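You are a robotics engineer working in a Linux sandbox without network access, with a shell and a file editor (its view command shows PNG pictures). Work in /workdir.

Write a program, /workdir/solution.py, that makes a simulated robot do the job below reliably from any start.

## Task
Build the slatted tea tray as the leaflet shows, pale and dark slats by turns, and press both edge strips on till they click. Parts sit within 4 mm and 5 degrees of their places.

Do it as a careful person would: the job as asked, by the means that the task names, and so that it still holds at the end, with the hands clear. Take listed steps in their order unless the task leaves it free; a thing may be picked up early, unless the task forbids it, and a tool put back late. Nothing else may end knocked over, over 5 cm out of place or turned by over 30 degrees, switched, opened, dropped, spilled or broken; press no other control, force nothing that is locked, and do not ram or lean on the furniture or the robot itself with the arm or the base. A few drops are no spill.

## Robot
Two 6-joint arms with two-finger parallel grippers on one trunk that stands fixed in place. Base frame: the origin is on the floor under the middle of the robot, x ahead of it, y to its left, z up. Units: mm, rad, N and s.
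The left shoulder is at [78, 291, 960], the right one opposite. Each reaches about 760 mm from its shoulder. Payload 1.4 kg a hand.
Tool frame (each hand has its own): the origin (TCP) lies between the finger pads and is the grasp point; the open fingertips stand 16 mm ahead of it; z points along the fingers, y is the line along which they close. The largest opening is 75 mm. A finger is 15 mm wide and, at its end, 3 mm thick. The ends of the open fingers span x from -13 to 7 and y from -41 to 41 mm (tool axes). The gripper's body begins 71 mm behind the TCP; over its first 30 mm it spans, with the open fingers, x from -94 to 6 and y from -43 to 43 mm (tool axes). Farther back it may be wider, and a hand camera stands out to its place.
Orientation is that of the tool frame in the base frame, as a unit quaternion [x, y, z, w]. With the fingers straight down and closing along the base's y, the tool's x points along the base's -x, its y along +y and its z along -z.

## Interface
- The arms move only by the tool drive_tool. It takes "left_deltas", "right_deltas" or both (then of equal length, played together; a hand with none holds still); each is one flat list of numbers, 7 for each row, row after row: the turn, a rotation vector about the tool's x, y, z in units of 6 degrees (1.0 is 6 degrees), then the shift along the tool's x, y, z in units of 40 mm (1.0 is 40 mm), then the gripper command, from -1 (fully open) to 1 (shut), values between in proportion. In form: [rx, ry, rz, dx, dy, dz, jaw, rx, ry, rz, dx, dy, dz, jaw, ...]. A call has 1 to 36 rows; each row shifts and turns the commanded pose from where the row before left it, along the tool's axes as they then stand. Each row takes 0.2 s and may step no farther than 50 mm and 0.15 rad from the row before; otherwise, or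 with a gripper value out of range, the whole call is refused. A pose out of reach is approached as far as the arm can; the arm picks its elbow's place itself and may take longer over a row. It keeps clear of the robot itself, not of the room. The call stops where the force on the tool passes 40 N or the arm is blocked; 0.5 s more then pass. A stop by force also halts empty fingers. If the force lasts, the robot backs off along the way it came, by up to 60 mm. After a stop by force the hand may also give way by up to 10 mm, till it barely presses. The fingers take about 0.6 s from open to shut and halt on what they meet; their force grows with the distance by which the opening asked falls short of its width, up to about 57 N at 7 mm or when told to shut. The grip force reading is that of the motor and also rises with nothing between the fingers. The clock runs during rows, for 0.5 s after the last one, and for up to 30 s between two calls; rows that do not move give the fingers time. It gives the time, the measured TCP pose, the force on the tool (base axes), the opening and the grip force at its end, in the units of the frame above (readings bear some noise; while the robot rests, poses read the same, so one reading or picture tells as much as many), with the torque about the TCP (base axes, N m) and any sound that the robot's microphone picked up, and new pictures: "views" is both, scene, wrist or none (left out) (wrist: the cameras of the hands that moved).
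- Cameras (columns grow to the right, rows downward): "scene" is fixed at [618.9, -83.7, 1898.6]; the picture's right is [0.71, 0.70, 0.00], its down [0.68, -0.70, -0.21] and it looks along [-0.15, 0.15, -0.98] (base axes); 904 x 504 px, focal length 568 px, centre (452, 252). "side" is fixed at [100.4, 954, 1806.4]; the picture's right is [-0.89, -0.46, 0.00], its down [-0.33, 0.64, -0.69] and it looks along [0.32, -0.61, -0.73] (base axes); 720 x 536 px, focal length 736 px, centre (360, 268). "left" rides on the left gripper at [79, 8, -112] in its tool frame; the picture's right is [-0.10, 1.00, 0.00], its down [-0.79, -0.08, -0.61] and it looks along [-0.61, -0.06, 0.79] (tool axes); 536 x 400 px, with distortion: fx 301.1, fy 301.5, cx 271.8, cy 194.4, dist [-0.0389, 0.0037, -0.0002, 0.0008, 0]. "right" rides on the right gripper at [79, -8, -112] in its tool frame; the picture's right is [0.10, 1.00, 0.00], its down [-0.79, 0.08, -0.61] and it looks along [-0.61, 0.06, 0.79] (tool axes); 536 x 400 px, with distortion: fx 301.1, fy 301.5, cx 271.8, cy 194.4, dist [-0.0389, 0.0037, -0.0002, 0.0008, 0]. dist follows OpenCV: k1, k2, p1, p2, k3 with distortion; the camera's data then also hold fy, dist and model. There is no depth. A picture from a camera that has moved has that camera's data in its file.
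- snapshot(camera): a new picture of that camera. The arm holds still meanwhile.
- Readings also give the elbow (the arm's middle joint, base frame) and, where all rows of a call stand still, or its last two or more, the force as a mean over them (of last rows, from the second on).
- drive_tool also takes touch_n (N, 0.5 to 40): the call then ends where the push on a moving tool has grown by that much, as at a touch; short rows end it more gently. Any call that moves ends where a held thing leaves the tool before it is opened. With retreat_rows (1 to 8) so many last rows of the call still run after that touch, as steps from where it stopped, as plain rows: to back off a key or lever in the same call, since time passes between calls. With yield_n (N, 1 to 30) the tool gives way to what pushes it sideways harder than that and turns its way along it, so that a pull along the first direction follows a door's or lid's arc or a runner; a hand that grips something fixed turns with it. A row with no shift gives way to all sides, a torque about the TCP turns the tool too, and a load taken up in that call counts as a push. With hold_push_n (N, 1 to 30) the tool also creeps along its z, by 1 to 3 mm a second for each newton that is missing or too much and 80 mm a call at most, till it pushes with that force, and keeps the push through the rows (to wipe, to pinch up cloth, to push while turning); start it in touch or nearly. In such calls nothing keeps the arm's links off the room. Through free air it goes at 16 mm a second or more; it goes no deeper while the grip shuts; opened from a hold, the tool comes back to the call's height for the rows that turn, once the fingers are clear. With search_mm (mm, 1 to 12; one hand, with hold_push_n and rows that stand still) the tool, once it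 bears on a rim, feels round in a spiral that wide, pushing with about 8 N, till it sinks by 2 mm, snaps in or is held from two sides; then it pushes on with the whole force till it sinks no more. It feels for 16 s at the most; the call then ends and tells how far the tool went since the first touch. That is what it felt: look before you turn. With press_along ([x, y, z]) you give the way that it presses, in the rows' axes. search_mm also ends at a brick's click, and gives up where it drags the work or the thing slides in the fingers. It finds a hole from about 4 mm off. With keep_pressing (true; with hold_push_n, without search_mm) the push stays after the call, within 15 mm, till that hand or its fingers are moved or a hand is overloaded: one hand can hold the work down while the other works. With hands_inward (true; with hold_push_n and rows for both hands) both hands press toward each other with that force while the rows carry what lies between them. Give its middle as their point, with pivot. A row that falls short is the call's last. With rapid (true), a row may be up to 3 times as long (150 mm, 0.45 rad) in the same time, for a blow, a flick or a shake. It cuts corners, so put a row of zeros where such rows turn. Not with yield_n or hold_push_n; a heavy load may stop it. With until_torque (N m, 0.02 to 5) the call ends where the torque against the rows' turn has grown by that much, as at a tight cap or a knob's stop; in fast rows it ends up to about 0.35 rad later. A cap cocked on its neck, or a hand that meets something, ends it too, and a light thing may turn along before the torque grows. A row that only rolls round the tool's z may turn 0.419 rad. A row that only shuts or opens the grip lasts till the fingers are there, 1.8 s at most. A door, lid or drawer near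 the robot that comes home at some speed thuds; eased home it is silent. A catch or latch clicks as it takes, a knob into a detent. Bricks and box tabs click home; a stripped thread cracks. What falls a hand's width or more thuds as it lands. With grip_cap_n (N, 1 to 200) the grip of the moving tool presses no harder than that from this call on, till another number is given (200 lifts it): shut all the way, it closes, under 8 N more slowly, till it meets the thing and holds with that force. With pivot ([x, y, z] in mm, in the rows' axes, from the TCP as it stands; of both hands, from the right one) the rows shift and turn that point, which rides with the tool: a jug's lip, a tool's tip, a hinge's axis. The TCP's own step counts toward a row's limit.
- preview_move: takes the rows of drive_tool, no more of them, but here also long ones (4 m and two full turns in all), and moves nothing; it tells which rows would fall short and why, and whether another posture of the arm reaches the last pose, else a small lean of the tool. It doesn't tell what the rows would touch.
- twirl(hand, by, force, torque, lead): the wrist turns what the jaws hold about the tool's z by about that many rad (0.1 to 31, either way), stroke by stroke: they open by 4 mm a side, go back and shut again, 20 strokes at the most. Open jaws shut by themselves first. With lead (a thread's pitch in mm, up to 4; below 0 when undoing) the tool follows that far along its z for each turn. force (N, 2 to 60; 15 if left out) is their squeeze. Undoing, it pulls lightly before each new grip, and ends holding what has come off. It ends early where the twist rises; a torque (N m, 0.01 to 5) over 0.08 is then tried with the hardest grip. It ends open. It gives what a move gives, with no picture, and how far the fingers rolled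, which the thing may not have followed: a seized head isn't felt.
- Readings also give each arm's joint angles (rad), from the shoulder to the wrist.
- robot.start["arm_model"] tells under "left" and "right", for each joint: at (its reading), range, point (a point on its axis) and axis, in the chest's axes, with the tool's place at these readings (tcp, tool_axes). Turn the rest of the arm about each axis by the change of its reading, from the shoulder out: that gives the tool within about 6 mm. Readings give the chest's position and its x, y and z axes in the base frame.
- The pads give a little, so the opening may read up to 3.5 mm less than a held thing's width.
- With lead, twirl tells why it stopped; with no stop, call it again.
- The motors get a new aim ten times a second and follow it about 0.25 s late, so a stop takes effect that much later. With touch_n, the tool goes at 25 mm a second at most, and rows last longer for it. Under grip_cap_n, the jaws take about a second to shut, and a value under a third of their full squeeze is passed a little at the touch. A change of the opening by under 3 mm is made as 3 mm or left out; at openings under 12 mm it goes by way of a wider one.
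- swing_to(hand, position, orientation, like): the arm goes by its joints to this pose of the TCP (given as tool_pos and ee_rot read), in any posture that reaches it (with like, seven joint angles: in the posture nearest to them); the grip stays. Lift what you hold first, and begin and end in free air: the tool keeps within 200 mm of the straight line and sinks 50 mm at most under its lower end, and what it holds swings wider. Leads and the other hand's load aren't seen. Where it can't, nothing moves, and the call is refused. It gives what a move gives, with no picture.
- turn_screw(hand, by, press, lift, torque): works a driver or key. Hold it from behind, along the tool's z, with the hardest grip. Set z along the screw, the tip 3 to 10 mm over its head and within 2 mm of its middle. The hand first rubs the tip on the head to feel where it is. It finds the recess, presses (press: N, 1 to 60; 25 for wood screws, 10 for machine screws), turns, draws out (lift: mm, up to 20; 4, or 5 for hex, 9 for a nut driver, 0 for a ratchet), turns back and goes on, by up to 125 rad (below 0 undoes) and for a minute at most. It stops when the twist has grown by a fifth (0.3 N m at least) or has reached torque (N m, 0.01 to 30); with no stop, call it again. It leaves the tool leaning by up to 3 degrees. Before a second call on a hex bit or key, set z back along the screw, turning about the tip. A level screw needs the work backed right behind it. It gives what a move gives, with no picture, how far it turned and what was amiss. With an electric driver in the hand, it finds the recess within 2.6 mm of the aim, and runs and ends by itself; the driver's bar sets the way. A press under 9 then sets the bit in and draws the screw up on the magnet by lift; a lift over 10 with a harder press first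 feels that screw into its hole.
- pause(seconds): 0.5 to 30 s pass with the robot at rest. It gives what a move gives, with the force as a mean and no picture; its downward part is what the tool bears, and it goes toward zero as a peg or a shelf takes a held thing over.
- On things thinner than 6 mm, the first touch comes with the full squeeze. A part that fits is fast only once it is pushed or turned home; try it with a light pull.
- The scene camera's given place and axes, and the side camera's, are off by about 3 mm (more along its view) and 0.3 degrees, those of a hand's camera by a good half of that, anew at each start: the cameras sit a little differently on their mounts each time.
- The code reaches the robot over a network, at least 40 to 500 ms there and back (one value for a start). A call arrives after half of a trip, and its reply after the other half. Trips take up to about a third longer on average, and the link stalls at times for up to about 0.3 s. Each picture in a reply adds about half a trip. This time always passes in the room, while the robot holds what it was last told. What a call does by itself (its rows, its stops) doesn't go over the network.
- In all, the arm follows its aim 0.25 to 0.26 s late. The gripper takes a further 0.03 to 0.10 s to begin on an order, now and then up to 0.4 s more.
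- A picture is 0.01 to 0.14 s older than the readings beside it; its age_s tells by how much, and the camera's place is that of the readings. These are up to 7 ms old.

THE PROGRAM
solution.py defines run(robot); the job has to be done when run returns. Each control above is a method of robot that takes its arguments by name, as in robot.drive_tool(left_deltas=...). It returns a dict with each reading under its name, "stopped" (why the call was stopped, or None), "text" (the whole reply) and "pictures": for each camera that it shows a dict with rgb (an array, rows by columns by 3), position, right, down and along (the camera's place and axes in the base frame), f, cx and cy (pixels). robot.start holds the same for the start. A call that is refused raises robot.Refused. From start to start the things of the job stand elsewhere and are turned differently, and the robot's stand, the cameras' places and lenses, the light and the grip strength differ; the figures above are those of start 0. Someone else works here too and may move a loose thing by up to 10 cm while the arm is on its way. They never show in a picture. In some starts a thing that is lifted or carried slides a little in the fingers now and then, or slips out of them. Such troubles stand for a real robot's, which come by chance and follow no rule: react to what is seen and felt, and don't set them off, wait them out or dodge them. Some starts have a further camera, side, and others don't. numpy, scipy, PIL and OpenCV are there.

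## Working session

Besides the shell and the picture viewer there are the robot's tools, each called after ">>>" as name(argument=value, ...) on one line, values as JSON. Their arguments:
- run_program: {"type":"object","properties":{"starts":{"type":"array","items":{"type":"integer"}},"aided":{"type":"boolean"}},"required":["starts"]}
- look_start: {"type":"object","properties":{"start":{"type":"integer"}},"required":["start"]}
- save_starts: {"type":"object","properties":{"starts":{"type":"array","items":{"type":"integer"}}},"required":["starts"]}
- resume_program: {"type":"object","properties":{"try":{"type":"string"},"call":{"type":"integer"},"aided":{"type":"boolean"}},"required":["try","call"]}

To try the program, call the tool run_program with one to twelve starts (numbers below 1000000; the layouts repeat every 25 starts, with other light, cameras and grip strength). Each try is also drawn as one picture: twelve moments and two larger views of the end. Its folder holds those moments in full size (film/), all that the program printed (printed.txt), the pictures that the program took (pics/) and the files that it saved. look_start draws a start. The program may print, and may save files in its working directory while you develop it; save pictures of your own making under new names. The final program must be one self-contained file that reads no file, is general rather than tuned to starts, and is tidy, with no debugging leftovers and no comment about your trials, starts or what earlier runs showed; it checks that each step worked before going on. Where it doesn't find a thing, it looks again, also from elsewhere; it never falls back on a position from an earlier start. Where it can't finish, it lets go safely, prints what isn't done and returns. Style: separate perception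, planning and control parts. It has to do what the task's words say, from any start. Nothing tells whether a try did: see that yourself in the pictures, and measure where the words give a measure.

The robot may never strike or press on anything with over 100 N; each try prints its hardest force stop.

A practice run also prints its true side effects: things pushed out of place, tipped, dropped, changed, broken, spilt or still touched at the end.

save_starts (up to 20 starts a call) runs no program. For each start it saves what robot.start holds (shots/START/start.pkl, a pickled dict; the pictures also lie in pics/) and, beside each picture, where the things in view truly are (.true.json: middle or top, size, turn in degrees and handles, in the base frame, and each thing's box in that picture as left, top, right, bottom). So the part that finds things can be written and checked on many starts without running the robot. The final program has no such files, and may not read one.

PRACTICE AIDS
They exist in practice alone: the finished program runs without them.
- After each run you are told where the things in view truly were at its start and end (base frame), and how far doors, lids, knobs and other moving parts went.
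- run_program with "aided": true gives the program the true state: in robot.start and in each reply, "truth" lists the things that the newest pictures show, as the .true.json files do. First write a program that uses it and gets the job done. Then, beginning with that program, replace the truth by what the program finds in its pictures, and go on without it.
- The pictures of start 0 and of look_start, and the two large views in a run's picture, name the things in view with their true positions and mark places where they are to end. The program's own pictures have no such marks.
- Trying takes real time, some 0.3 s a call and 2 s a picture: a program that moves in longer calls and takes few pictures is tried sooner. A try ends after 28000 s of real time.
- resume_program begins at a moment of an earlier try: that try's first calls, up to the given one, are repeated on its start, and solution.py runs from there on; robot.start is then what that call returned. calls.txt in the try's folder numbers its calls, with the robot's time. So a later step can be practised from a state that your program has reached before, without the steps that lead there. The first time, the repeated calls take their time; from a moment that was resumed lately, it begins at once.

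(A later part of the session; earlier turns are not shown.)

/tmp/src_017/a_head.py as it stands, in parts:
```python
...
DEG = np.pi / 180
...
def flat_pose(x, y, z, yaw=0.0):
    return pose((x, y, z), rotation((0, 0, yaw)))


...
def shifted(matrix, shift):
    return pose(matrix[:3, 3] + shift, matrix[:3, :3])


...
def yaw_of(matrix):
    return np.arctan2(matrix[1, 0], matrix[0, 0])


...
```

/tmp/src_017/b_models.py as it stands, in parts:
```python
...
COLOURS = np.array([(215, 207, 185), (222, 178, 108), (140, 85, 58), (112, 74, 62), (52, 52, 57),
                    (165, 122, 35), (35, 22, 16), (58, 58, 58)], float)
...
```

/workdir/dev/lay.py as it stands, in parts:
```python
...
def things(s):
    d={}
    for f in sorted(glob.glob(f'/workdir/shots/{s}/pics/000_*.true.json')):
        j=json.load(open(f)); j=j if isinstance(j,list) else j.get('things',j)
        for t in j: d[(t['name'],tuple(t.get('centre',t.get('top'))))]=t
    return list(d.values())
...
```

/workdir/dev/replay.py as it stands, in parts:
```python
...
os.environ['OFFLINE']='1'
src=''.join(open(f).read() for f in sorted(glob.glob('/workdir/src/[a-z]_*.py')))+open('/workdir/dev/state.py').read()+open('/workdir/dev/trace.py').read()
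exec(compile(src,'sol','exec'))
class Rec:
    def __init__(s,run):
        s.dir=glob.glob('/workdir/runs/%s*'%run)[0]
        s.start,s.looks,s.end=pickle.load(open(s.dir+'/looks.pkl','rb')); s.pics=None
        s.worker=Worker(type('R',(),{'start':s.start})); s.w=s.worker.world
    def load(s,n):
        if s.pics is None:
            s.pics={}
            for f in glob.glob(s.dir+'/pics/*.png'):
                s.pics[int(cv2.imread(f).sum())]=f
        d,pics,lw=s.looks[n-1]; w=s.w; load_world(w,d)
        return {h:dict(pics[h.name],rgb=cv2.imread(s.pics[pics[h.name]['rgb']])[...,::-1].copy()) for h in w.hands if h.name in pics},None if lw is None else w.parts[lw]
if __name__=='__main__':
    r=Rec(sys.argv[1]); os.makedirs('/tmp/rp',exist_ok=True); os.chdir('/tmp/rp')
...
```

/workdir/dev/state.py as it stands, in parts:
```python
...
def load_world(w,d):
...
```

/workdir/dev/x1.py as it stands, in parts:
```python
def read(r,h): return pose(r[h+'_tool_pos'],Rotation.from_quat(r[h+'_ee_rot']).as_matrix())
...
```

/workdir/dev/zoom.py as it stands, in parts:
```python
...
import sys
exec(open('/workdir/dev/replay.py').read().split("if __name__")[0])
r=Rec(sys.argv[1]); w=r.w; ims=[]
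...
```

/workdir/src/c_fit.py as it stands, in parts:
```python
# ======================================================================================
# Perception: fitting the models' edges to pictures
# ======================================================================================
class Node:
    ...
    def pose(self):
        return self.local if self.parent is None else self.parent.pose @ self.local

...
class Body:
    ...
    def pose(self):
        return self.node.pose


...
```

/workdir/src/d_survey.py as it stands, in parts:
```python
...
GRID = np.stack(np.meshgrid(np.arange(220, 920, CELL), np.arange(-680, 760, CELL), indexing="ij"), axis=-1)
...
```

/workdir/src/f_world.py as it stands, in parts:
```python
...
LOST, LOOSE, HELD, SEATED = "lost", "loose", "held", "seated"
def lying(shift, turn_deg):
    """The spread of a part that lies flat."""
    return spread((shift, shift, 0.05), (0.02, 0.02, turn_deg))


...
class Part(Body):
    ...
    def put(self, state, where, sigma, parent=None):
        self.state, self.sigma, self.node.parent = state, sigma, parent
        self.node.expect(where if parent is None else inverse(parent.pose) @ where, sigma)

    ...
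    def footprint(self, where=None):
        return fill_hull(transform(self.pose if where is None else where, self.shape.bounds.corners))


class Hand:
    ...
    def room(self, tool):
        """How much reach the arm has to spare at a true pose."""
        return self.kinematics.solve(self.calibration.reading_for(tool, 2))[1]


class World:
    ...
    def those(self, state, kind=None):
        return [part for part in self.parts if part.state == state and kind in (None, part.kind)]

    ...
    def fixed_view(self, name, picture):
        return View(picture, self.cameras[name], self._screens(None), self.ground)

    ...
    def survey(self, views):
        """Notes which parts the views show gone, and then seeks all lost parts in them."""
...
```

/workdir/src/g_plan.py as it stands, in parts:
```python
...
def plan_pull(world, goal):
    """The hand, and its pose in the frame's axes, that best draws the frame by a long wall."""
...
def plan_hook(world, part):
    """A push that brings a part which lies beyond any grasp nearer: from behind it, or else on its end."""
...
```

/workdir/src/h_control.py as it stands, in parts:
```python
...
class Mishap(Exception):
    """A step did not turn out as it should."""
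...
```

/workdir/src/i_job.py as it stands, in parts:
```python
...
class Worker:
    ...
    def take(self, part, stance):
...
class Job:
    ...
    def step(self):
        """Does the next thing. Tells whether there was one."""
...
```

>>> run_program(starts=[0,1,2,3,4,5,6,7,8,9,10,11], aided=true)

```text
start 0: the program ran to its end; ended at 81 s after 20 calls; force stops 0; side effects: none; picture: runs/018_start0/film.png
truly, at the start (base frame, mm): tea tray frame middle [542.0, 103.0, 775.0], turned -89.0 degrees; drip pan middle [523.0, 425.0, 751.0], turned -3.0 degrees; notched bearer middle [515.0, 328.0, 750.0], turned 0.0 degrees; notched bearer middle [509.0, 292.0, 750.0], turned 2.0 degrees; pale slat middle [351.0, -231.0, 746.0], turned -102.0 degrees; dark slat middle [557.0, -184.0, 746.0], turned -90.0 degrees; pale slat middle [409.0, -201.0, 746.0], turned -92.0 degrees; dark slat middle [615.0, -160.0, 746.0], turned -98.0 degrees; pale slat middle [456.0, -192.0, 746.0], turned -90.0 degrees; dark slat middle [744.0, -114.0, 746.0], turned 33.0 degrees; pale slat middle [511.0, -203.0, 746.0], turned -92.0 degrees; edge strip middle [342.0, 90.0, 746.0], turned -94.0 degrees; edge strip middle [405.0, 98.0, 746.0], turned -90.0 degrees
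truly, at the end (base frame, mm): tea tray frame middle [542.0, 103.0, 775.0], turned -89.0 degrees; drip pan middle [523.0, 425.0, 751.0], turned -3.0 degrees; notched bearer middle [515.0, 328.0, 750.0], turned 0.0 degrees; notched bearer middle [509.0, 292.0, 750.0], turned 2.0 degrees; pale slat middle [351.0, -231.0, 746.0], turned -102.0 degrees; dark slat middle [557.0, -184.0, 746.0], turned -90.0 degrees; pale slat middle [409.0, -201.0, 746.0], turned -92.0 degrees; dark slat middle [615.0, -160.0, 746.0], turned -98.0 degrees; pale slat middle [456.0, -192.0, 746.0], turned -90.0 degrees; dark slat middle [744.0, -114.0, 746.0], turned 33.0 degrees; pale slat middle [511.0, -203.0, 746.0], turned -92.0 degrees; edge strip middle [342.0, 90.0, 746.0], turned -94.0 degrees; edge strip middle [405.0, 98.0, 746.0], turned -90.0 degrees; short upright middle [457.0, 580.0, 790.0], turned -90.0 degrees; short upright middle [457.0, 640.0, 790.0], turned -90.0 degrees; short upright middle [457.0, 700.0, 790.0], turned -90.0 degrees
[]

start 1: the program ran to its end; ended at 73 s after 19 calls; force stops 0; side effects: none; picture: runs/018_start1/film.png
truly, at the start (base frame, mm): tea tray frame middle [568.0, 3.0, 775.0], turned -93.0 degrees; drip pan middle [516.0, 352.0, 751.0], turned 2.0 degrees; notched bearer middle [523.0, 226.0, 750.0], turned -4.0 degrees; notched bearer middle [499.0, 182.0, 750.0], turned -1.0 degrees; pale slat middle [346.0, -309.0, 746.0], turned 74.0 degrees; dark slat middle [572.0, -237.0, 746.0], turned -87.0 degrees; pale slat middle [407.0, -288.0, 746.0], turned -89.0 degrees; dark slat middle [645.0, -276.0, 746.0], turned -91.0 degrees; pale slat middle [455.0, -342.0, 746.0], turned 84.0 degrees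; dark slat middle [763.0, -256.0, 746.0], turned 98.0 degrees; pale slat middle [512.0, -244.0, 746.0], turned -98.0 degrees; edge strip middle [353.0, -8.0, 746.0], turned -95.0 degrees; edge strip middle [417.0, -2.0, 746.0], turned -89.0 degrees; short upright middle [457.0, 480.0, 790.0], turned -90.0 degrees
truly, at the end (base frame, mm): tea tray frame middle [568.0, 3.0, 775.0], turned -93.0 degrees; drip pan middle [516.0, 352.0, 751.0], turned 2.0 degrees; notched bearer middle [523.0, 226.0, 750.0], turned -4.0 degrees; notched bearer middle [499.0, 182.0, 750.0], turned -1.0 degrees; pale slat middle [346.0, -309.0, 746.0], turned 74.0 degrees; dark slat middle [572.0, -237.0, 746.0], turned -87.0 degrees; pale slat middle [407.0, -288.0, 746.0], turned -89.0 degrees; dark slat middle [645.0, -276.0, 746.0], turned -91.0 degrees; pale slat middle [455.0, -342.0, 746.0], turned 84.0 degrees; dark slat middle [763.0, -256.0, 746.0], turned 98.0 degrees; pale slat middle [512.0, -244.0, 746.0], turned -98.0 degrees; edge strip middle [353.0, -8.0, 746.0], turned -95.0 degrees; edge strip middle [417.0, -2.0, 746.0], turned -89.0 degrees; short upright middle [457.0, 540.0, 790.0], turned -90.0 degrees; short upright middle [457.0, 480.0, 790.0], turned -90.0 degrees; short upright middle [457.0, 600.0, 790.0], turned -90.0 degrees
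[]

start 2: the program ran to its end; ended at 72 s after 19 calls; force stops 0; side effects: none; picture: runs/018_start2/film.png
truly, at the start (base frame, mm): tea tray frame middle [573.0, 84.0, 775.0], turned -91.0 degrees; drip pan middle [450.0, 453.0, 751.0], turned -3.0 degrees; notched bearer middle [480.0, 325.0, 750.0], turned 2.0 degrees; notched bearer middle [516.0, 283.0, 750.0], turned -1.0 degrees; pale slat middle [349.0, -180.0, 746.0], turned -77.0 degrees; dark slat middle [551.0, -177.0, 746.0], turned -92.0 degrees; pale slat middle [407.0, -188.0, 746.0], turned -89.0 degrees; dark slat middle [601.0, -172.0, 746.0], turned -97.0 degrees; pale slat middle [458.0, -255.0, 746.0], turned 83.0 degrees; dark slat middle [759.0, -190.0, 746.0], turned 59.0 degrees; pale slat middle [507.0, -180.0, 746.0], turned -91.0 degrees; edge strip middle [333.0, 128.0, 746.0], turned 91.0 degrees; edge strip middle [430.0, 57.0, 746.0], turned -95.0 degrees
truly, at the end (base frame, mm): tea tray frame middle [573.0, 84.0, 775.0], turned -91.0 degrees; drip pan middle [450.0, 453.0, 751.0], turned -3.0 degrees; notched bearer middle [480.0, 325.0, 750.0], turned 2.0 degrees; notched bearer middle [516.0, 283.0, 750.0], turned -1.0 degrees; pale slat middle [349.0, -180.0, 746.0], turned -77.0 degrees; dark slat middle [551.0, -177.0, 746.0], turned -92.0 degrees; pale slat middle [407.0, -188.0, 746.0], turned -89.0 degrees; dark slat middle [601.0, -172.0, 746.0], turned -97.0 degrees; pale slat middle [458.0, -255.0, 746.0], turned 83.0 degrees; dark slat middle [759.0, -190.0, 746.0], turned 59.0 degrees; pale slat middle [507.0, -180.0, 746.0], turned -91.0 degrees; edge strip middle [333.0, 128.0, 746.0], turned 91.0 degrees; edge strip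 middle [430.0, 57.0, 746.0], turned -95.0 degrees; short upright middle [457.0, 580.0, 790.0], turned -90.0 degrees; short upright middle [457.0, 640.0, 790.0], turned -90.0 degrees; short upright middle [457.0, 700.0, 790.0], turned -90.0 degrees
[]

start 3: the program ran to its end; ended at 74 s after 21 calls; force stops 0; side effects: none; picture: runs/018_start3/film.png
truly, at the start (base frame, mm): tea tray frame middle [585.0, 88.0, 775.0], turned -83.0 degrees; drip pan middle [473.0, 448.0, 751.0], turned 5.0 degrees; notched bearer middle [528.0, 334.0, 750.0], turned 1.0 degrees; notched bearer middle [515.0, 292.0, 750.0], turned 1.0 degrees; pale slat middle [346.0, -136.0, 746.0], turned -87.0 degrees; dark slat middle [550.0, -176.0, 746.0], turned -92.0 degrees; pale slat middle [394.0, -209.0, 746.0], turned -87.0 degrees; dark slat middle [600.0, -166.0, 746.0], turned -89.0 degrees; pale slat middle [456.0, -182.0, 746.0], turned -93.0 degrees; dark slat middle [732.0, -159.0, 746.0], turned 70.0 degrees; pale slat middle [507.0, -180.0, 746.0], turned -91.0 degrees; edge strip middle [334.0, 115.0, 746.0], turned -89.0 degrees; edge strip middle [434.0, 106.0, 746.0], turned -94.0 degrees; short upright middle [457.0, 580.0, 790.0], turned -90.0 degrees
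truly, at the end (base frame, mm): tea tray frame middle [585.0, 88.0, 775.0], turned -83.0 degrees; drip pan middle [473.0, 448.0, 751.0], turned 5.0 degrees; notched bearer middle [528.0, 334.0, 750.0], turned 1.0 degrees; notched bearer middle [515.0, 292.0, 750.0], turned 1.0 degrees; pale slat middle [346.0, -136.0, 746.0], turned -87.0 degrees; dark slat middle [550.0, -176.0, 746.0], turned -92.0 degrees; pale slat middle [394.0, -209.0, 746.0], turned -87.0 degrees; dark slat middle [600.0, -166.0, 746.0], turned -89.0 degrees; pale slat middle [456.0, -182.0, 746.0], turned -93.0 degrees; dark slat middle [732.0, -159.0, 746.0], turned 70.0 degrees; pale slat middle [507.0, -180.0, 746.0], turned -91.0 degrees; edge strip middle [334.0, 115.0, 746.0], turned -89.0 degrees; edge strip middle [434.0, 106.0, 746.0], turned -94.0 degrees; short upright middle [457.0, 580.0, 790.0], turned -90.0 degrees; short upright middle [457.0, 640.0, 790.0], turned -90.0 degrees; short upright middle [457.0, 700.0, 790.0], turned -90.0 degrees
[]

start 4: the program ran to its end; ended at 75 s after 20 calls; force stops 0; side effects: none; picture: runs/018_start4/film.png
truly, at the start (base frame, mm): tea tray frame middle [573.0, 137.0, 775.0], turned 75.0 degrees; drip pan middle [490.0, 491.0, 751.0], turned 2.0 degrees; notched bearer middle [565.0, 376.0, 750.0], turned 0.0 degrees; notched bearer middle [524.0, 341.0, 750.0], turned 2.0 degrees; pale slat middle [358.0, -173.0, 746.0], turned -90.0 degrees; dark slat middle [556.0, -122.0, 746.0], turned -92.0 degrees; pale slat middle [401.0, -132.0, 746.0], turned -88.0 degrees; dark slat middle [633.0, -118.0, 746.0], turned -85.0 degrees; pale slat middle [459.0, -158.0, 746.0], turned -87.0 degrees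; dark slat middle [774.0, -153.0, 746.0], turned 32.0 degrees; pale slat middle [506.0, -126.0, 746.0], turned -89.0 degrees; edge strip middle [344.0, 104.0, 746.0], turned -94.0 degrees; edge strip middle [405.0, 157.0, 746.0], turned -89.0 degrees
truly, at the end (base frame, mm): tea tray frame middle [573.0, 137.0, 775.0], turned 75.0 degrees; drip pan middle [490.0, 491.0, 751.0], turned 2.0 degrees; notched bearer middle [565.0, 376.0, 750.0], turned 0.0 degrees; notched bearer middle [524.0, 341.0, 750.0], turned 2.0 degrees; pale slat middle [358.0, -173.0, 746.0], turned -90.0 degrees; dark slat middle [556.0, -122.0, 746.0], turned -92.0 degrees; pale slat middle [401.0, -132.0, 746.0], turned -88.0 degrees; dark slat middle [633.0, -118.0, 746.0], turned -85.0 degrees; pale slat middle [459.0, -158.0, 746.0], turned -87.0 degrees; dark slat middle [774.0, -153.0, 746.0], turned 32.0 degrees; pale slat middle [506.0, -126.0, 746.0], turned -89.0 degrees; edge strip middle [344.0, 104.0, 746.0], turned -94.0 degrees; edge strip middle [405.0, 157.0, 746.0], turned -89.0 degrees; short upright middle [457.0, 630.0, 790.0], turned -90.0 degrees; short upright middle [457.0, 690.0, 790.0], turned -90.0 degrees; short upright middle [457.0, 750.0, 790.0], turned -90.0 degrees
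[]

start 5: the program ran to its end; ended at 74 s after 21 calls; force stops 0; side effects: none; picture: runs/018_start5/film.png
truly, at the start (base frame, mm): tea tray frame middle [578.0, 133.0, 775.0], turned -91.0 degrees; drip pan middle [495.0, 497.0, 751.0], turned -4.0 degrees; notched bearer middle [541.0, 377.0, 750.0], turned 3.0 degrees; notched bearer middle [493.0, 337.0, 750.0], turned -1.0 degrees; pale slat middle [352.0, -155.0, 746.0], turned -94.0 degrees; dark slat middle [555.0, -150.0, 746.0], turned -92.0 degrees; pale slat middle [408.0, -135.0, 746.0], turned -94.0 degrees; dark slat middle [604.0, -156.0, 746.0], turned -89.0 degrees; pale slat middle [452.0, -137.0, 746.0], turned -91.0 degrees; dark slat middle [768.0, -133.0, 746.0], turned 100.0 degrees; pale slat middle [507.0, -143.0, 746.0], turned -86.0 degrees; edge strip middle [343.0, 157.0, 746.0], turned -90.0 degrees; edge strip middle [423.0, 156.0, 746.0], turned -90.0 degrees
truly, at the end (base frame, mm): tea tray frame middle [578.0, 133.0, 775.0], turned -91.0 degrees; drip pan middle [495.0, 497.0, 751.0], turned -4.0 degrees; notched bearer middle [541.0, 377.0, 750.0], turned 3.0 degrees; notched bearer middle [493.0, 337.0, 750.0], turned -1.0 degrees; pale slat middle [352.0, -155.0, 746.0], turned -94.0 degrees; dark slat middle [555.0, -150.0, 746.0], turned -92.0 degrees; pale slat middle [408.0, -135.0, 746.0], turned -94.0 degrees; dark slat middle [604.0, -156.0, 746.0], turned -89.0 degrees; pale slat middle [452.0, -137.0, 746.0], turned -91.0 degrees; dark slat middle [768.0, -133.0, 746.0], turned 100.0 degrees; pale slat middle [507.0, -143.0, 746.0], turned -86.0 degrees; edge strip middle [343.0, 157.0, 746.0], turned -90.0 degrees; edge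 strip middle [423.0, 156.0, 746.0], turned -90.0 degrees; short upright middle [457.0, 630.0, 790.0], turned -90.0 degrees; short upright middle [457.0, 690.0, 790.0], turned -90.0 degrees; short upright middle [457.0, 750.0, 790.0], turned -90.0 degrees
[]

start 6: the program ran to its end; ended at 71 s after 20 calls; force stops 0; side effects: none; picture: runs/018_start6/film.png
truly, at the start (base frame, mm): tea tray frame middle [581.0, 38.0, 775.0], turned -92.0 degrees; drip pan middle [461.0, 378.0, 751.0], turned 0.0 degrees; notched bearer middle [472.0, 275.0, 750.0], turned -4.0 degrees; notched bearer middle [520.0, 220.0, 750.0], turned 0.0 degrees; pale slat middle [333.0, -234.0, 746.0], turned -87.0 degrees; dark slat middle [557.0, -234.0, 746.0], turned -90.0 degrees; pale slat middle [412.0, -209.0, 746.0], turned -86.0 degrees; dark slat middle [623.0, -245.0, 746.0], turned -86.0 degrees; pale slat middle [457.0, -234.0, 746.0], turned -90.0 degrees; dark slat middle [765.0, -230.0, 746.0], turned 128.0 degrees; pale slat middle [503.0, -233.0, 746.0], turned -90.0 degrees; edge strip middle [333.0, 40.0, 746.0], turned -89.0 degrees; edge strip middle [420.0, 40.0, 746.0], turned -88.0 degrees
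truly, at the end (base frame, mm): tea tray frame middle [581.0, 38.0, 775.0], turned -92.0 degrees; drip pan middle [461.0, 378.0, 751.0], turned 0.0 degrees; notched bearer middle [472.0, 275.0, 750.0], turned -4.0 degrees; notched bearer middle [520.0, 220.0, 750.0], turned 0.0 degrees; pale slat middle [333.0, -234.0, 746.0], turned -87.0 degrees; dark slat middle [557.0, -234.0, 746.0], turned -90.0 degrees; pale slat middle [412.0, -209.0, 746.0], turned -86.0 degrees; dark slat middle [623.0, -245.0, 746.0], turned -86.0 degrees; pale slat middle [457.0, -234.0, 746.0], turned -90.0 degrees; dark slat middle [765.0, -230.0, 746.0], turned 128.0 degrees; pale slat middle [503.0, -233.0, 746.0], turned -90.0 degrees; edge strip middle [333.0, 40.0, 746.0], turned -89.0 degrees; edge strip middle [420.0, 40.0, 746.0], turned -88.0 degrees; short upright middle [457.0, 530.0, 790.0], turned -90.0 degrees; short upright middle [457.0, 590.0, 790.0], turned -90.0 degrees; short upright middle [457.0, 650.0, 790.0], turned -90.0 degrees
[]

start 7: the program ran to its end; ended at 77 s after 20 calls; force stops 0; side effects: none; picture: runs/018_start7/film.png
truly, at the start (base frame, mm): tea tray frame middle [550.0, -53.0, 775.0], turned -89.0 degrees; drip pan middle [481.0, 280.0, 751.0], turned 4.0 degrees; notched bearer middle [518.0, 169.0, 750.0], turned 1.0 degrees; notched bearer middle [468.0, 130.0, 750.0], turned 0.0 degrees; pale slat middle [363.0, -339.0, 746.0], turned -89.0 degrees; dark slat middle [559.0, -329.0, 746.0], turned -89.0 degrees; pale slat middle [411.0, -311.0, 746.0], turned -91.0 degrees; dark slat middle [633.0, -323.0, 746.0], turned -95.0 degrees; pale slat middle [459.0, -353.0, 746.0], turned -87.0 degrees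; dark slat middle [719.0, -287.0, 746.0], turned 99.0 degrees; pale slat middle [515.0, -353.0, 746.0], turned -89.0 degrees; edge strip middle [349.0, -51.0, 746.0], turned -87.0 degrees; edge strip middle [421.0, -67.0, 746.0], turned -90.0 degrees
truly, at the end (base frame, mm): tea tray frame middle [550.0, -53.0, 775.0], turned -89.0 degrees; drip pan middle [481.0, 280.0, 751.0], turned 4.0 degrees; notched bearer middle [518.0, 169.0, 750.0], turned 1.0 degrees; notched bearer middle [468.0, 130.0, 750.0], turned 0.0 degrees; pale slat middle [363.0, -339.0, 746.0], turned -89.0 degrees; dark slat middle [559.0, -329.0, 746.0], turned -89.0 degrees; pale slat middle [411.0, -311.0, 746.0], turned -91.0 degrees; dark slat middle [633.0, -323.0, 746.0], turned -95.0 degrees; pale slat middle [459.0, -353.0, 746.0], turned -87.0 degrees; dark slat middle [719.0, -287.0, 746.0], turned 99.0 degrees; pale slat middle [515.0, -353.0, 746.0], turned -89.0 degrees; edge strip middle [349.0, -51.0, 746.0], turned -87.0 degrees; edge strip middle [421.0, -67.0, 746.0], turned -90.0 degrees; short upright middle [457.0, 550.0, 790.0], turned -90.0 degrees; short upright middle [457.0, 490.0, 790.0], turned -90.0 degrees; short shelf board middle [367.0, 695.0, 746.0], turned -90.0 degrees
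[]

start 8: the program ran to its end; ended at 78 s after 21 calls; force stops 0; side effects: none; picture: runs/018_start8/film.png
truly, at the start (base frame, mm): tea tray frame middle [564.0, 32.0, 775.0], turned -102.0 degrees; drip pan middle [549.0, 410.0, 751.0], turned -2.0 degrees; notched bearer middle [465.0, 301.0, 750.0], turned -6.0 degrees; notched bearer middle [484.0, 233.0, 750.0], turned -2.0 degrees; pale slat middle [337.0, -197.0, 746.0], turned -91.0 degrees; dark slat middle [563.0, -244.0, 746.0], turned -89.0 degrees; pale slat middle [404.0, -196.0, 746.0], turned -95.0 degrees; dark slat middle [611.0, -239.0, 746.0], turned -88.0 degrees; pale slat middle [455.0, -242.0, 746.0], turned -92.0 degrees; dark slat middle [712.0, -255.0, 746.0], turned 13.0 degrees; pale slat middle [502.0, -221.0, 746.0], turned -91.0 degrees; edge strip middle [360.0, 44.0, 746.0], turned -90.0 degrees; edge strip middle [411.0, 45.0, 746.0], turned -90.0 degrees
truly, at the end (base frame, mm): tea tray frame middle [564.0, 32.0, 775.0], turned -102.0 degrees; drip pan middle [549.0, 410.0, 751.0], turned -2.0 degrees; notched bearer middle [465.0, 301.0, 750.0], turned -6.0 degrees; notched bearer middle [484.0, 233.0, 750.0], turned -2.0 degrees; pale slat middle [337.0, -197.0, 746.0], turned -91.0 degrees; dark slat middle [563.0, -244.0, 746.0], turned -89.0 degrees; pale slat middle [404.0, -196.0, 746.0], turned -95.0 degrees; dark slat middle [611.0, -239.0, 746.0], turned -88.0 degrees; pale slat middle [455.0, -242.0, 746.0], turned -92.0 degrees; dark slat middle [712.0, -255.0, 746.0], turned 13.0 degrees; pale slat middle [502.0, -221.0, 746.0], turned -91.0 degrees; edge strip middle [360.0, 44.0, 746.0], turned -90.0 degrees; edge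 strip middle [411.0, 45.0, 746.0], turned -90.0 degrees; short upright middle [457.0, 530.0, 790.0], turned -90.0 degrees; short upright middle [457.0, 590.0, 790.0], turned -90.0 degrees; short upright middle [457.0, 650.0, 790.0], turned -90.0 degrees
[]

start 9: the program ran to its end; ended at 77 s after 19 calls; force stops 0; side effects: none; picture: runs/018_start9/film.png
truly, at the start (base frame, mm): tea tray frame middle [582.0, 35.0, 775.0], turned -84.0 degrees; drip pan middle [452.0, 405.0, 751.0], turned 1.0 degrees; notched bearer middle [516.0, 293.0, 750.0], turned -6.0 degrees; notched bearer middle [488.0, 226.0, 750.0], turned 2.0 degrees; pale slat middle [339.0, -233.0, 746.0], turned -86.0 degrees; dark slat middle [560.0, -214.0, 746.0], turned -96.0 degrees; pale slat middle [409.0, -249.0, 746.0], turned -92.0 degrees; dark slat middle [617.0, -236.0, 746.0], turned -85.0 degrees; pale slat middle [458.0, -233.0, 746.0], turned -91.0 degrees; dark slat middle [752.0, -236.0, 746.0], turned 74.0 degrees; pale slat middle [508.0, -216.0, 746.0], turned -88.0 degrees; edge strip middle [339.0, 19.0, 746.0], turned -86.0 degrees; edge strip middle [407.0, -1.0, 746.0], turned -90.0 degrees
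truly, at the end (base frame, mm): tea tray frame middle [582.0, 35.0, 775.0], turned -84.0 degrees; drip pan middle [452.0, 405.0, 751.0], turned 1.0 degrees; notched bearer middle [516.0, 293.0, 750.0], turned -6.0 degrees; notched bearer middle [488.0, 226.0, 750.0], turned 2.0 degrees; pale slat middle [339.0, -233.0, 746.0], turned -86.0 degrees; dark slat middle [560.0, -214.0, 746.0], turned -96.0 degrees; pale slat middle [409.0, -249.0, 746.0], turned -92.0 degrees; dark slat middle [617.0, -236.0, 746.0], turned -85.0 degrees; pale slat middle [458.0, -233.0, 746.0], turned -91.0 degrees; dark slat middle [752.0, -236.0, 746.0], turned 74.0 degrees; pale slat middle [508.0, -216.0, 746.0], turned -88.0 degrees; edge strip middle [339.0, 19.0, 746.0], turned -86.0 degrees; edge strip middle [407.0, -1.0, 746.0], turned -90.0 degrees; short upright middle [457.0, 530.0, 790.0], turned -90.0 degrees; short upright middle [457.0, 590.0, 790.0], turned -90.0 degrees; short upright middle [457.0, 650.0, 790.0], turned -90.0 degrees
[]

start 10: the program ran to its end; ended at 72 s after 19 calls; force stops 0; side effects: none; picture: runs/018_start10/film.png
truly, at the start (base frame, mm): tea tray frame middle [547.0, 37.0, 775.0], turned -87.0 degrees; drip pan middle [543.0, 394.0, 751.0], turned 1.0 degrees; notched bearer middle [538.0, 276.0, 750.0], turned -3.0 degrees; notched bearer middle [461.0, 238.0, 750.0], turned 1.0 degrees; pale slat middle [342.0, -223.0, 746.0], turned -86.0 degrees; dark slat middle [560.0, -213.0, 746.0], turned -90.0 degrees; pale slat middle [407.0, -252.0, 746.0], turned -99.0 degrees; dark slat middle [615.0, -220.0, 746.0], turned -80.0 degrees; pale slat middle [457.0, -234.0, 746.0], turned -90.0 degrees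; dark slat middle [684.0, -220.0, 746.0], turned 105.0 degrees; pale slat middle [504.0, -237.0, 746.0], turned -92.0 degrees; edge strip middle [337.0, 59.0, 746.0], turned -100.0 degrees; edge strip middle [411.0, 45.0, 746.0], turned -90.0 degrees
truly, at the end (base frame, mm): tea tray frame middle [547.0, 37.0, 775.0], turned -87.0 degrees; drip pan middle [543.0, 394.0, 751.0], turned 1.0 degrees; notched bearer middle [538.0, 276.0, 750.0], turned -3.0 degrees; notched bearer middle [461.0, 238.0, 750.0], turned 1.0 degrees; pale slat middle [342.0, -223.0, 746.0], turned -86.0 degrees; dark slat middle [560.0, -213.0, 746.0], turned -90.0 degrees; pale slat middle [407.0, -252.0, 746.0], turned -99.0 degrees; dark slat middle [615.0, -220.0, 746.0], turned -80.0 degrees; pale slat middle [457.0, -234.0, 746.0], turned -90.0 degrees; dark slat middle [684.0, -220.0, 746.0], turned 105.0 degrees; pale slat middle [504.0, -237.0, 746.0], turned -92.0 degrees; edge strip middle [337.0, 59.0, 746.0], turned -100.0 degrees; edge strip middle [411.0, 45.0, 746.0], turned -90.0 degrees; short upright middle [457.0, 530.0, 790.0], turned -90.0 degrees; short upright middle [457.0, 590.0, 790.0], turned -90.0 degrees; short upright middle [457.0, 650.0, 790.0], turned -90.0 degrees
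[]

start 11: the program ran to its end; ended at 72 s after 19 calls; force stops 0; side effects: none; picture: runs/018_start11/film.png
truly, at the start (base frame, mm): tea tray frame middle [559.0, 53.0, 775.0], turned 94.0 degrees; drip pan middle [560.0, 390.0, 751.0], turned 176.0 degrees; notched bearer middle [516.0, 278.0, 750.0], turned -4.0 degrees; notched bearer middle [515.0, 235.0, 750.0], turned 0.0 degrees; pale slat middle [356.0, -180.0, 746.0], turned -89.0 degrees; dark slat middle [559.0, -240.0, 746.0], turned -92.0 degrees; pale slat middle [411.0, -238.0, 746.0], turned -88.0 degrees; dark slat middle [608.0, -215.0, 746.0], turned -89.0 degrees; pale slat middle [458.0, -204.0, 746.0], turned -92.0 degrees; dark slat middle [672.0, -262.0, 746.0], turned 102.0 degrees; pale slat middle [507.0, -194.0, 746.0], turned -95.0 degrees; edge strip middle [364.0, 66.0, 746.0], turned 90.0 degrees; edge strip middle [411.0, 45.0, 746.0], turned -90.0 degrees
truly, at the end (base frame, mm): tea tray frame middle [559.0, 53.0, 775.0], turned 94.0 degrees; drip pan middle [560.0, 390.0, 751.0], turned 176.0 degrees; notched bearer middle [516.0, 278.0, 750.0], turned -4.0 degrees; notched bearer middle [515.0, 235.0, 750.0], turned 0.0 degrees; pale slat middle [356.0, -180.0, 746.0], turned -89.0 degrees; dark slat middle [559.0, -240.0, 746.0], turned -92.0 degrees; pale slat middle [411.0, -238.0, 746.0], turned -88.0 degrees; dark slat middle [608.0, -215.0, 746.0], turned -89.0 degrees; pale slat middle [458.0, -204.0, 746.0], turned -92.0 degrees; dark slat middle [672.0, -262.0, 746.0], turned 102.0 degrees; pale slat middle [507.0, -194.0, 746.0], turned -95.0 degrees; edge strip middle [364.0, 66.0, 746.0], turned 90.0 degrees; edge strip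 middle [411.0, 45.0, 746.0], turned -90.0 degrees; short upright middle [457.0, 530.0, 790.0], turned -90.0 degrees; short upright middle [457.0, 590.0, 790.0], turned -90.0 degrees; short upright middle [457.0, 650.0, 790.0], turned -90.0 degrees
[]
```

```bash
cd /workdir; cat > dev/dry.py <<'EOF'
exec(open('/workdir/dev/replay.py').read().split("if __name__")[0])
_p=lambda *a:None
sys.path.insert(0,'/workdir/dev'); from lay import things
from multiprocessing import Pool
NAME={'frame':'tea tray frame','bearer':'notched bearer'}
def world_for(s):
    if s<12:
        r=Rec('018_start%d/'%s if 0 else '018_start%d'%s); r.dir='/workdir/runs/018_start%d'%s
        st,_,end=pickle.load(open(r.dir+'/looks.pkl','rb')); job=Job(type('R',(),{'start':st})); load_world(job.world,end); return job
    st=pickle.load(open('/workdir/shots/%d/start.pkl'%s,'rb')); job=Job(type('R',(),{'start':st})); w=job.world
    w.survey([w.fixed_view(c,st['pictures'][c]) for c in w.cameras])
    T=things(s); got=[]
    for p in w.parts:
        for t in T:
            c=np.array(t['centre'][:2])
            if t['name']==NAME.get(p.kind.name,p.kind.name) and all(np.linalg.norm(c-g)>8 for g in got):
                got.append(c); p.put(LOOSE,flat_pose(*c,740,t.get('yaw',0)*DEG),lying(1,1)); break
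    pan=w.parts[1].pose; edge=GRID[...,1][w.table].min()
    w.table=(GRID[...,0]>(340 if s==20 else 295))&(GRID[...,1]>edge)
    w.foreign&=((GRID[...,0]>w.frame.pose[0,3]+115)&(GRID[...,1]>w.frame.pose[1,3]-190))|(GRID[...,1]>pan[1,3]+90)
    w.foreign|=(GRID[...,1]>pan[1,3]+110)
    return job
def dry(s):
    job=world_for(s); w=job.world; k=job.worker; log=[]; t0=time.time(); ims=[]
    def draw():
        im=np.full(GRID.shape[:2]+(3,),60,np.uint8); im[w.table]=(200,200,200); im[w.foreign]=(150,100,100)
        for p in w.those(LOOSE): im[p.footprint()]=COLOURS[p.kind.material][::-1]
        im=im[:200,90:470][::-1,::-1].copy(); cv2.putText(im,'%d'%s,(3,14),0,0.5,(0,255,255)); ims.append(im)
    def carry(t):
        g=t.take.grasp; n=t.part.kind.name; n={'edge strip':'S','drip pan':'PAN','bearer':'B','pale slat':'p','dark slat':'d'}[n]
        r=min(g.hand.room(t.take.tool),g.hand.room(t.leave.tool))
        log.append('%s%s%s'%(n,'>(%d,%d|%d)'%(*t.leave.where[:2,3],yaw_of(t.leave.where)/DEG) if t.place is None else t.place,'' if r>20 and g.pitch<26*DEG else '[p%d r%d]'%(g.pitch/DEG+.1,r)))
        if t.place is None: t.part.put(LOOSE,t.leave.where,lying(1,1))
        else: t.part.put(SEATED,t.leave.where,lying(1,1),w.frame.node); t.part.place=t.place
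    def pull(goal):
        if plan_pull(w,goal) is None: raise Mishap('no pull')
        log.append('PULL(%d,%d)'%tuple(goal[:2,3])); w.frame.put(LOOSE,shifted(goal,(4,0,0)),lying(1,1)); draw()
    def hook(p):
        push=plan_hook(w,p)
        if push is None: raise Mishap('no hook')
        log.append('hook%.1f'%push.cost); p.put(LOOSE,shifted(p.pose,push.shift*0.85),lying(1,1))
    def press(p): p.clicked=True
    k.carry_out,k.pull_frame,k.hook,k.press_strip=carry,pull,hook,press
    draw()
    try:
        for _ in range(40):
            if not job.step(): break
    except Mishap as e: log.append('!!'+str(e))
    return '%d: %s (%.0fs)'%(s,' '.join(log),time.time()-t0),ims[-1]
S=[int(a) for a in sys.argv[1:]] or range(25)
with Pool(4) as P: R=P.map(dry,S,1)
for l,_ in R: print(l)
ims=[i for _,i in R]; ims+=[ims[0]*0]*(-len(ims)%5)
cv2.imwrite('/tmp/lay.png',np.vstack([np.hstack(ims[k:k+5]) for k in range(0,len(ims),5)]))
EOF
nproc; OMP_NUM_THREADS=1 timeout 570 python3 dev/dry.py
```

```text
2
0: S>(328,436|90) PAN0 S>(526,382|0) PULL(419,104) B0 B1 p3 p2 p1[p30 r16] p>(400,-104|-15) p0 d2 hook1.1 d1 d>(400,-104|-15)[p47 r16] d0 S1 S0 (28s)
1: S>(316,10|-90) S>(364,10|-90) PULL(496,10) PAN0 S>(508,292|0) S>(508,346|0) PULL(416,10) B0 B1 p1 p2 p0 p3 d0 hook0.3 d1 hook1.9 hook0.4 d2 S1 S0[p30 r54] (66s)
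2: S>(346,706|90) PULL(471,83) PAN0 S>(508,382|0) PULL(419,83) B0 B1 p1 p0 p2 p>(400,-122|-15) p3 d0 d1[p30 r9] hook3.0 d>(382,-122|-15)[p47 r17] d2[p15 r19] S1 S0[p30 r57] (31s)
3: S>(318,106|-90) PULL(455,96) PAN0 B0 B1 p1 p3 p2 p>(400,-104|-15) p0 d2 hook0.4 d1 hook2.7 d>(400,-104|-15)[p47 r12] d0 S0 hook6.7 !!no hook (61s)
4: S>(328,724|90) PULL(487,135) PAN0 S>(472,436|14) PULL(419,135) B0 B1 p0 p1 p2[p30 r13] p>(400,-68|0) p3 d0 hook0.8 d1[p30 r18] hook3.3 d>(400,-68|0)[p47 r17] d2 S0 S1[p30 r72] (47s)
5: S>(312,136|-90) S>(360,136|-90) PULL(493,136) PAN0 S>(490,436|0) S>(472,490|0) PULL(417,136) B0 B1 p0 p1[p15 r19] p2[p30 r26] p>(400,-68|0) p3 d0 d>(400,-68|0)[p43 r10] d1 hook2.2 hook0.4 d>(400,-68|0) d2 S0 S1 (73s)
6: S>(318,36|-90) S>(366,36|-90) PULL(502,36) PAN0 S>(508,328|0) S>(508,382|0) PULL(418,36) B0 B1 p1 p2 p0 p3[p30 r19] d0 hook0.2 d1 hook3.0 hook2.0 d2[p30 r19] S1 S0[p30 r69] (61s)
7: S>(316,-59|-90) hook1.6 hook1.6 S>(454,238|14)[p43 r25] PULL(450,-59) PAN0 B0 B1 p1 p2 p3 p0 d1 hook0.2 d2 hook1.2 hook0.3 d0 S0 S>(382,202|59) S1[p30 r27] (69s)
8: S>(322,31|-90) S>(370,31|-90) PULL(503,31) PAN0 S>(508,364|0) S>(490,418|0) PULL(419,36) B0 B1 p1 p2 p0 p3[p30 r18] d0 hook0.1 d1 d>(364,-194|-45)[p38 r23] d2 S1 S0[p30 r62] (60s)
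9: S>(322,25|-90) S>(370,25|-90) PULL(504,25) PAN0 S>(508,346|0) S>(490,400|0) PULL(416,25) B0 B1 p2 p1 p3 p0[p30 r19] d1 hook0.2 d2 hook2.4 hook1.2 d0 S0 S1[p30 r67] (59s)
10: S>(364,526|90) PAN0 PULL(275,28) B0 B1 p1 p2 p0 p3 d0 hook0.2 d1 hook0.9 d2[p25 r17] S1 hook2.2 hook5.7 !!no hook (63s)
11: S>(364,544|90) PULL(493,57) PAN0 S>(508,346|0) PULL(417,57) B0 B1 p2 p3 p1 p>(400,-140|0) p0 d2 hook0.3 d1 hook0.7 d0[p30 r24] S0 S1[p30 r69] (40s)
12: S>(322,27|-90) S>(370,27|-90) PULL(502,27) PAN0 S>(508,346|0) S>(490,400|0) PULL(418,27) B0 B1 p2 p1 p3 p0[p30 r22] d1 hook0.2 d2 hook1.2 d0 S0 S1[p30 r60] (55s)
13: S>(322,-10|-90) S>(370,-10|-90) PULL(504,-10) PAN0 S>(508,292|0) S>(508,346|0) PULL(420,-10) B0 B1 p1 p2 p3 p0 d1 hook0.1 d2 hook2.8 hook2.0 d0[p30 r19] S0 S1[p30 r45] (49s)
14: S>(322,18|-90) S>(370,18|-90) PULL(502,18) PAN0 S>(508,346|0) S>(490,400|0) PULL(418,18) B0 B1 p1 p2 p0 p3[p30 r23] d0 hook0.3 d1 d>(382,238|29)[p47 r24] d2 S1 S0[p30 r57] (53s)
15: S>(322,47|-90) S>(370,47|-90) PULL(503,47) PAN0 S>(508,328|0) S>(508,382|0) PULL(419,47) B0 B>(490,238|-15) B1 p2 p3 p1 p>(382,-158|-15) p0 d1 hook0.2 d2 d>(382,-158|-15)[p43 r28] d0 S0 S1[p30 r63] (68s)
16: S>(322,51|-90) S>(370,51|-90) PULL(502,51) PAN0 S>(508,328|0) S>(508,382|0) PULL(418,51) B0 B1 p2 p3 p1 p>(382,-158|-15) p0 d2 d>(382,-176|-30)[p47 r15] d1 d>(382,-158|-15)[p47 r14] d0 S0 S1[p30 r63] (71s)
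17: S>(322,-87|-90) PULL(457,-87) PAN0 B0 B1[p30 r21] p1 p2 p3 p0 d1[p15 r13] hook0.2 d0 hook3.1 d>(508,-320|0)[p47 r23] d2 S0 !!no hook (45s)
18: PAN0 S>(472,472|14) S>(454,526|14) PULL(419,148) B0 B1 p1 p3 p2 p>(400,-50|0) p0 d2 hook1.0 d1[p30 r16] hook1.3 hook0.3 d0[p30 r18] S1 S0 (42s)
19: S>(322,83|-90) S>(370,83|-90) PULL(502,83) PAN0 S>(472,382|0) S>(490,436|0) PULL(418,83) B0 B1 p2 p3 p1 p>(400,-122|-15) p0 d2 hook0.3 d1 d>(382,-122|-15)[p47 r26] d0 S0 S1 (52s)
20: S>(366,108|-90) S>(414,108|-90) PULL(547,103) PAN0 S>(508,382|0) S>(508,436|0) PULL(443,103) B0 B1 p3 p2 p>(418,-122|-30) p1 p>(436,-104|-15) p0 d2 hook1.3 d1 hook2.3 hook0.4 d>(436,-104|-15) d0 S0 S1[p30 r52] (50s)
21: S>(322,47|-90) S>(370,47|-90) PULL(503,47) PAN0 S>(508,328|0) S>(508,382|0) PULL(419,47) B0 B1 p2 p3 p1 p>(382,-158|-15) p0 d1 hook0.3 d2 hook2.1 hook0.4 d0 S0 S1[p30 r63] (49s)
22: PULL(484,56) PAN0 S>(508,346|0) PULL(264,56) B0 B1 p1 p2 p3 p0 d0 d>(472,-14|74)[p47 r19] d1 hook6.4 hook1.7 hook0.4 d2 S0 S1 (44s)
23: S>(322,89|-90) S>(370,89|-90) PULL(504,89) PAN0 S>(508,382|0) S>(490,436|0) PULL(420,89) B0 B1 p2 p3 p1[p30 r24] p>(400,-104|0) p0 d2 hook0.5 d1 d>(382,-122|-15)[p47 r18] d0 S0 S1 (35s)
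24: PAN0 S>(490,418|14) S>(472,472|14) PULL(418,100) B0 B1 p2 p3 p1[p30 r23] p>(400,-104|-15) p0 d2 d1[p30 r18] hook2.7 hook1.9 d0[p25 r18] S0 S1[p30 r62] (17s)
```

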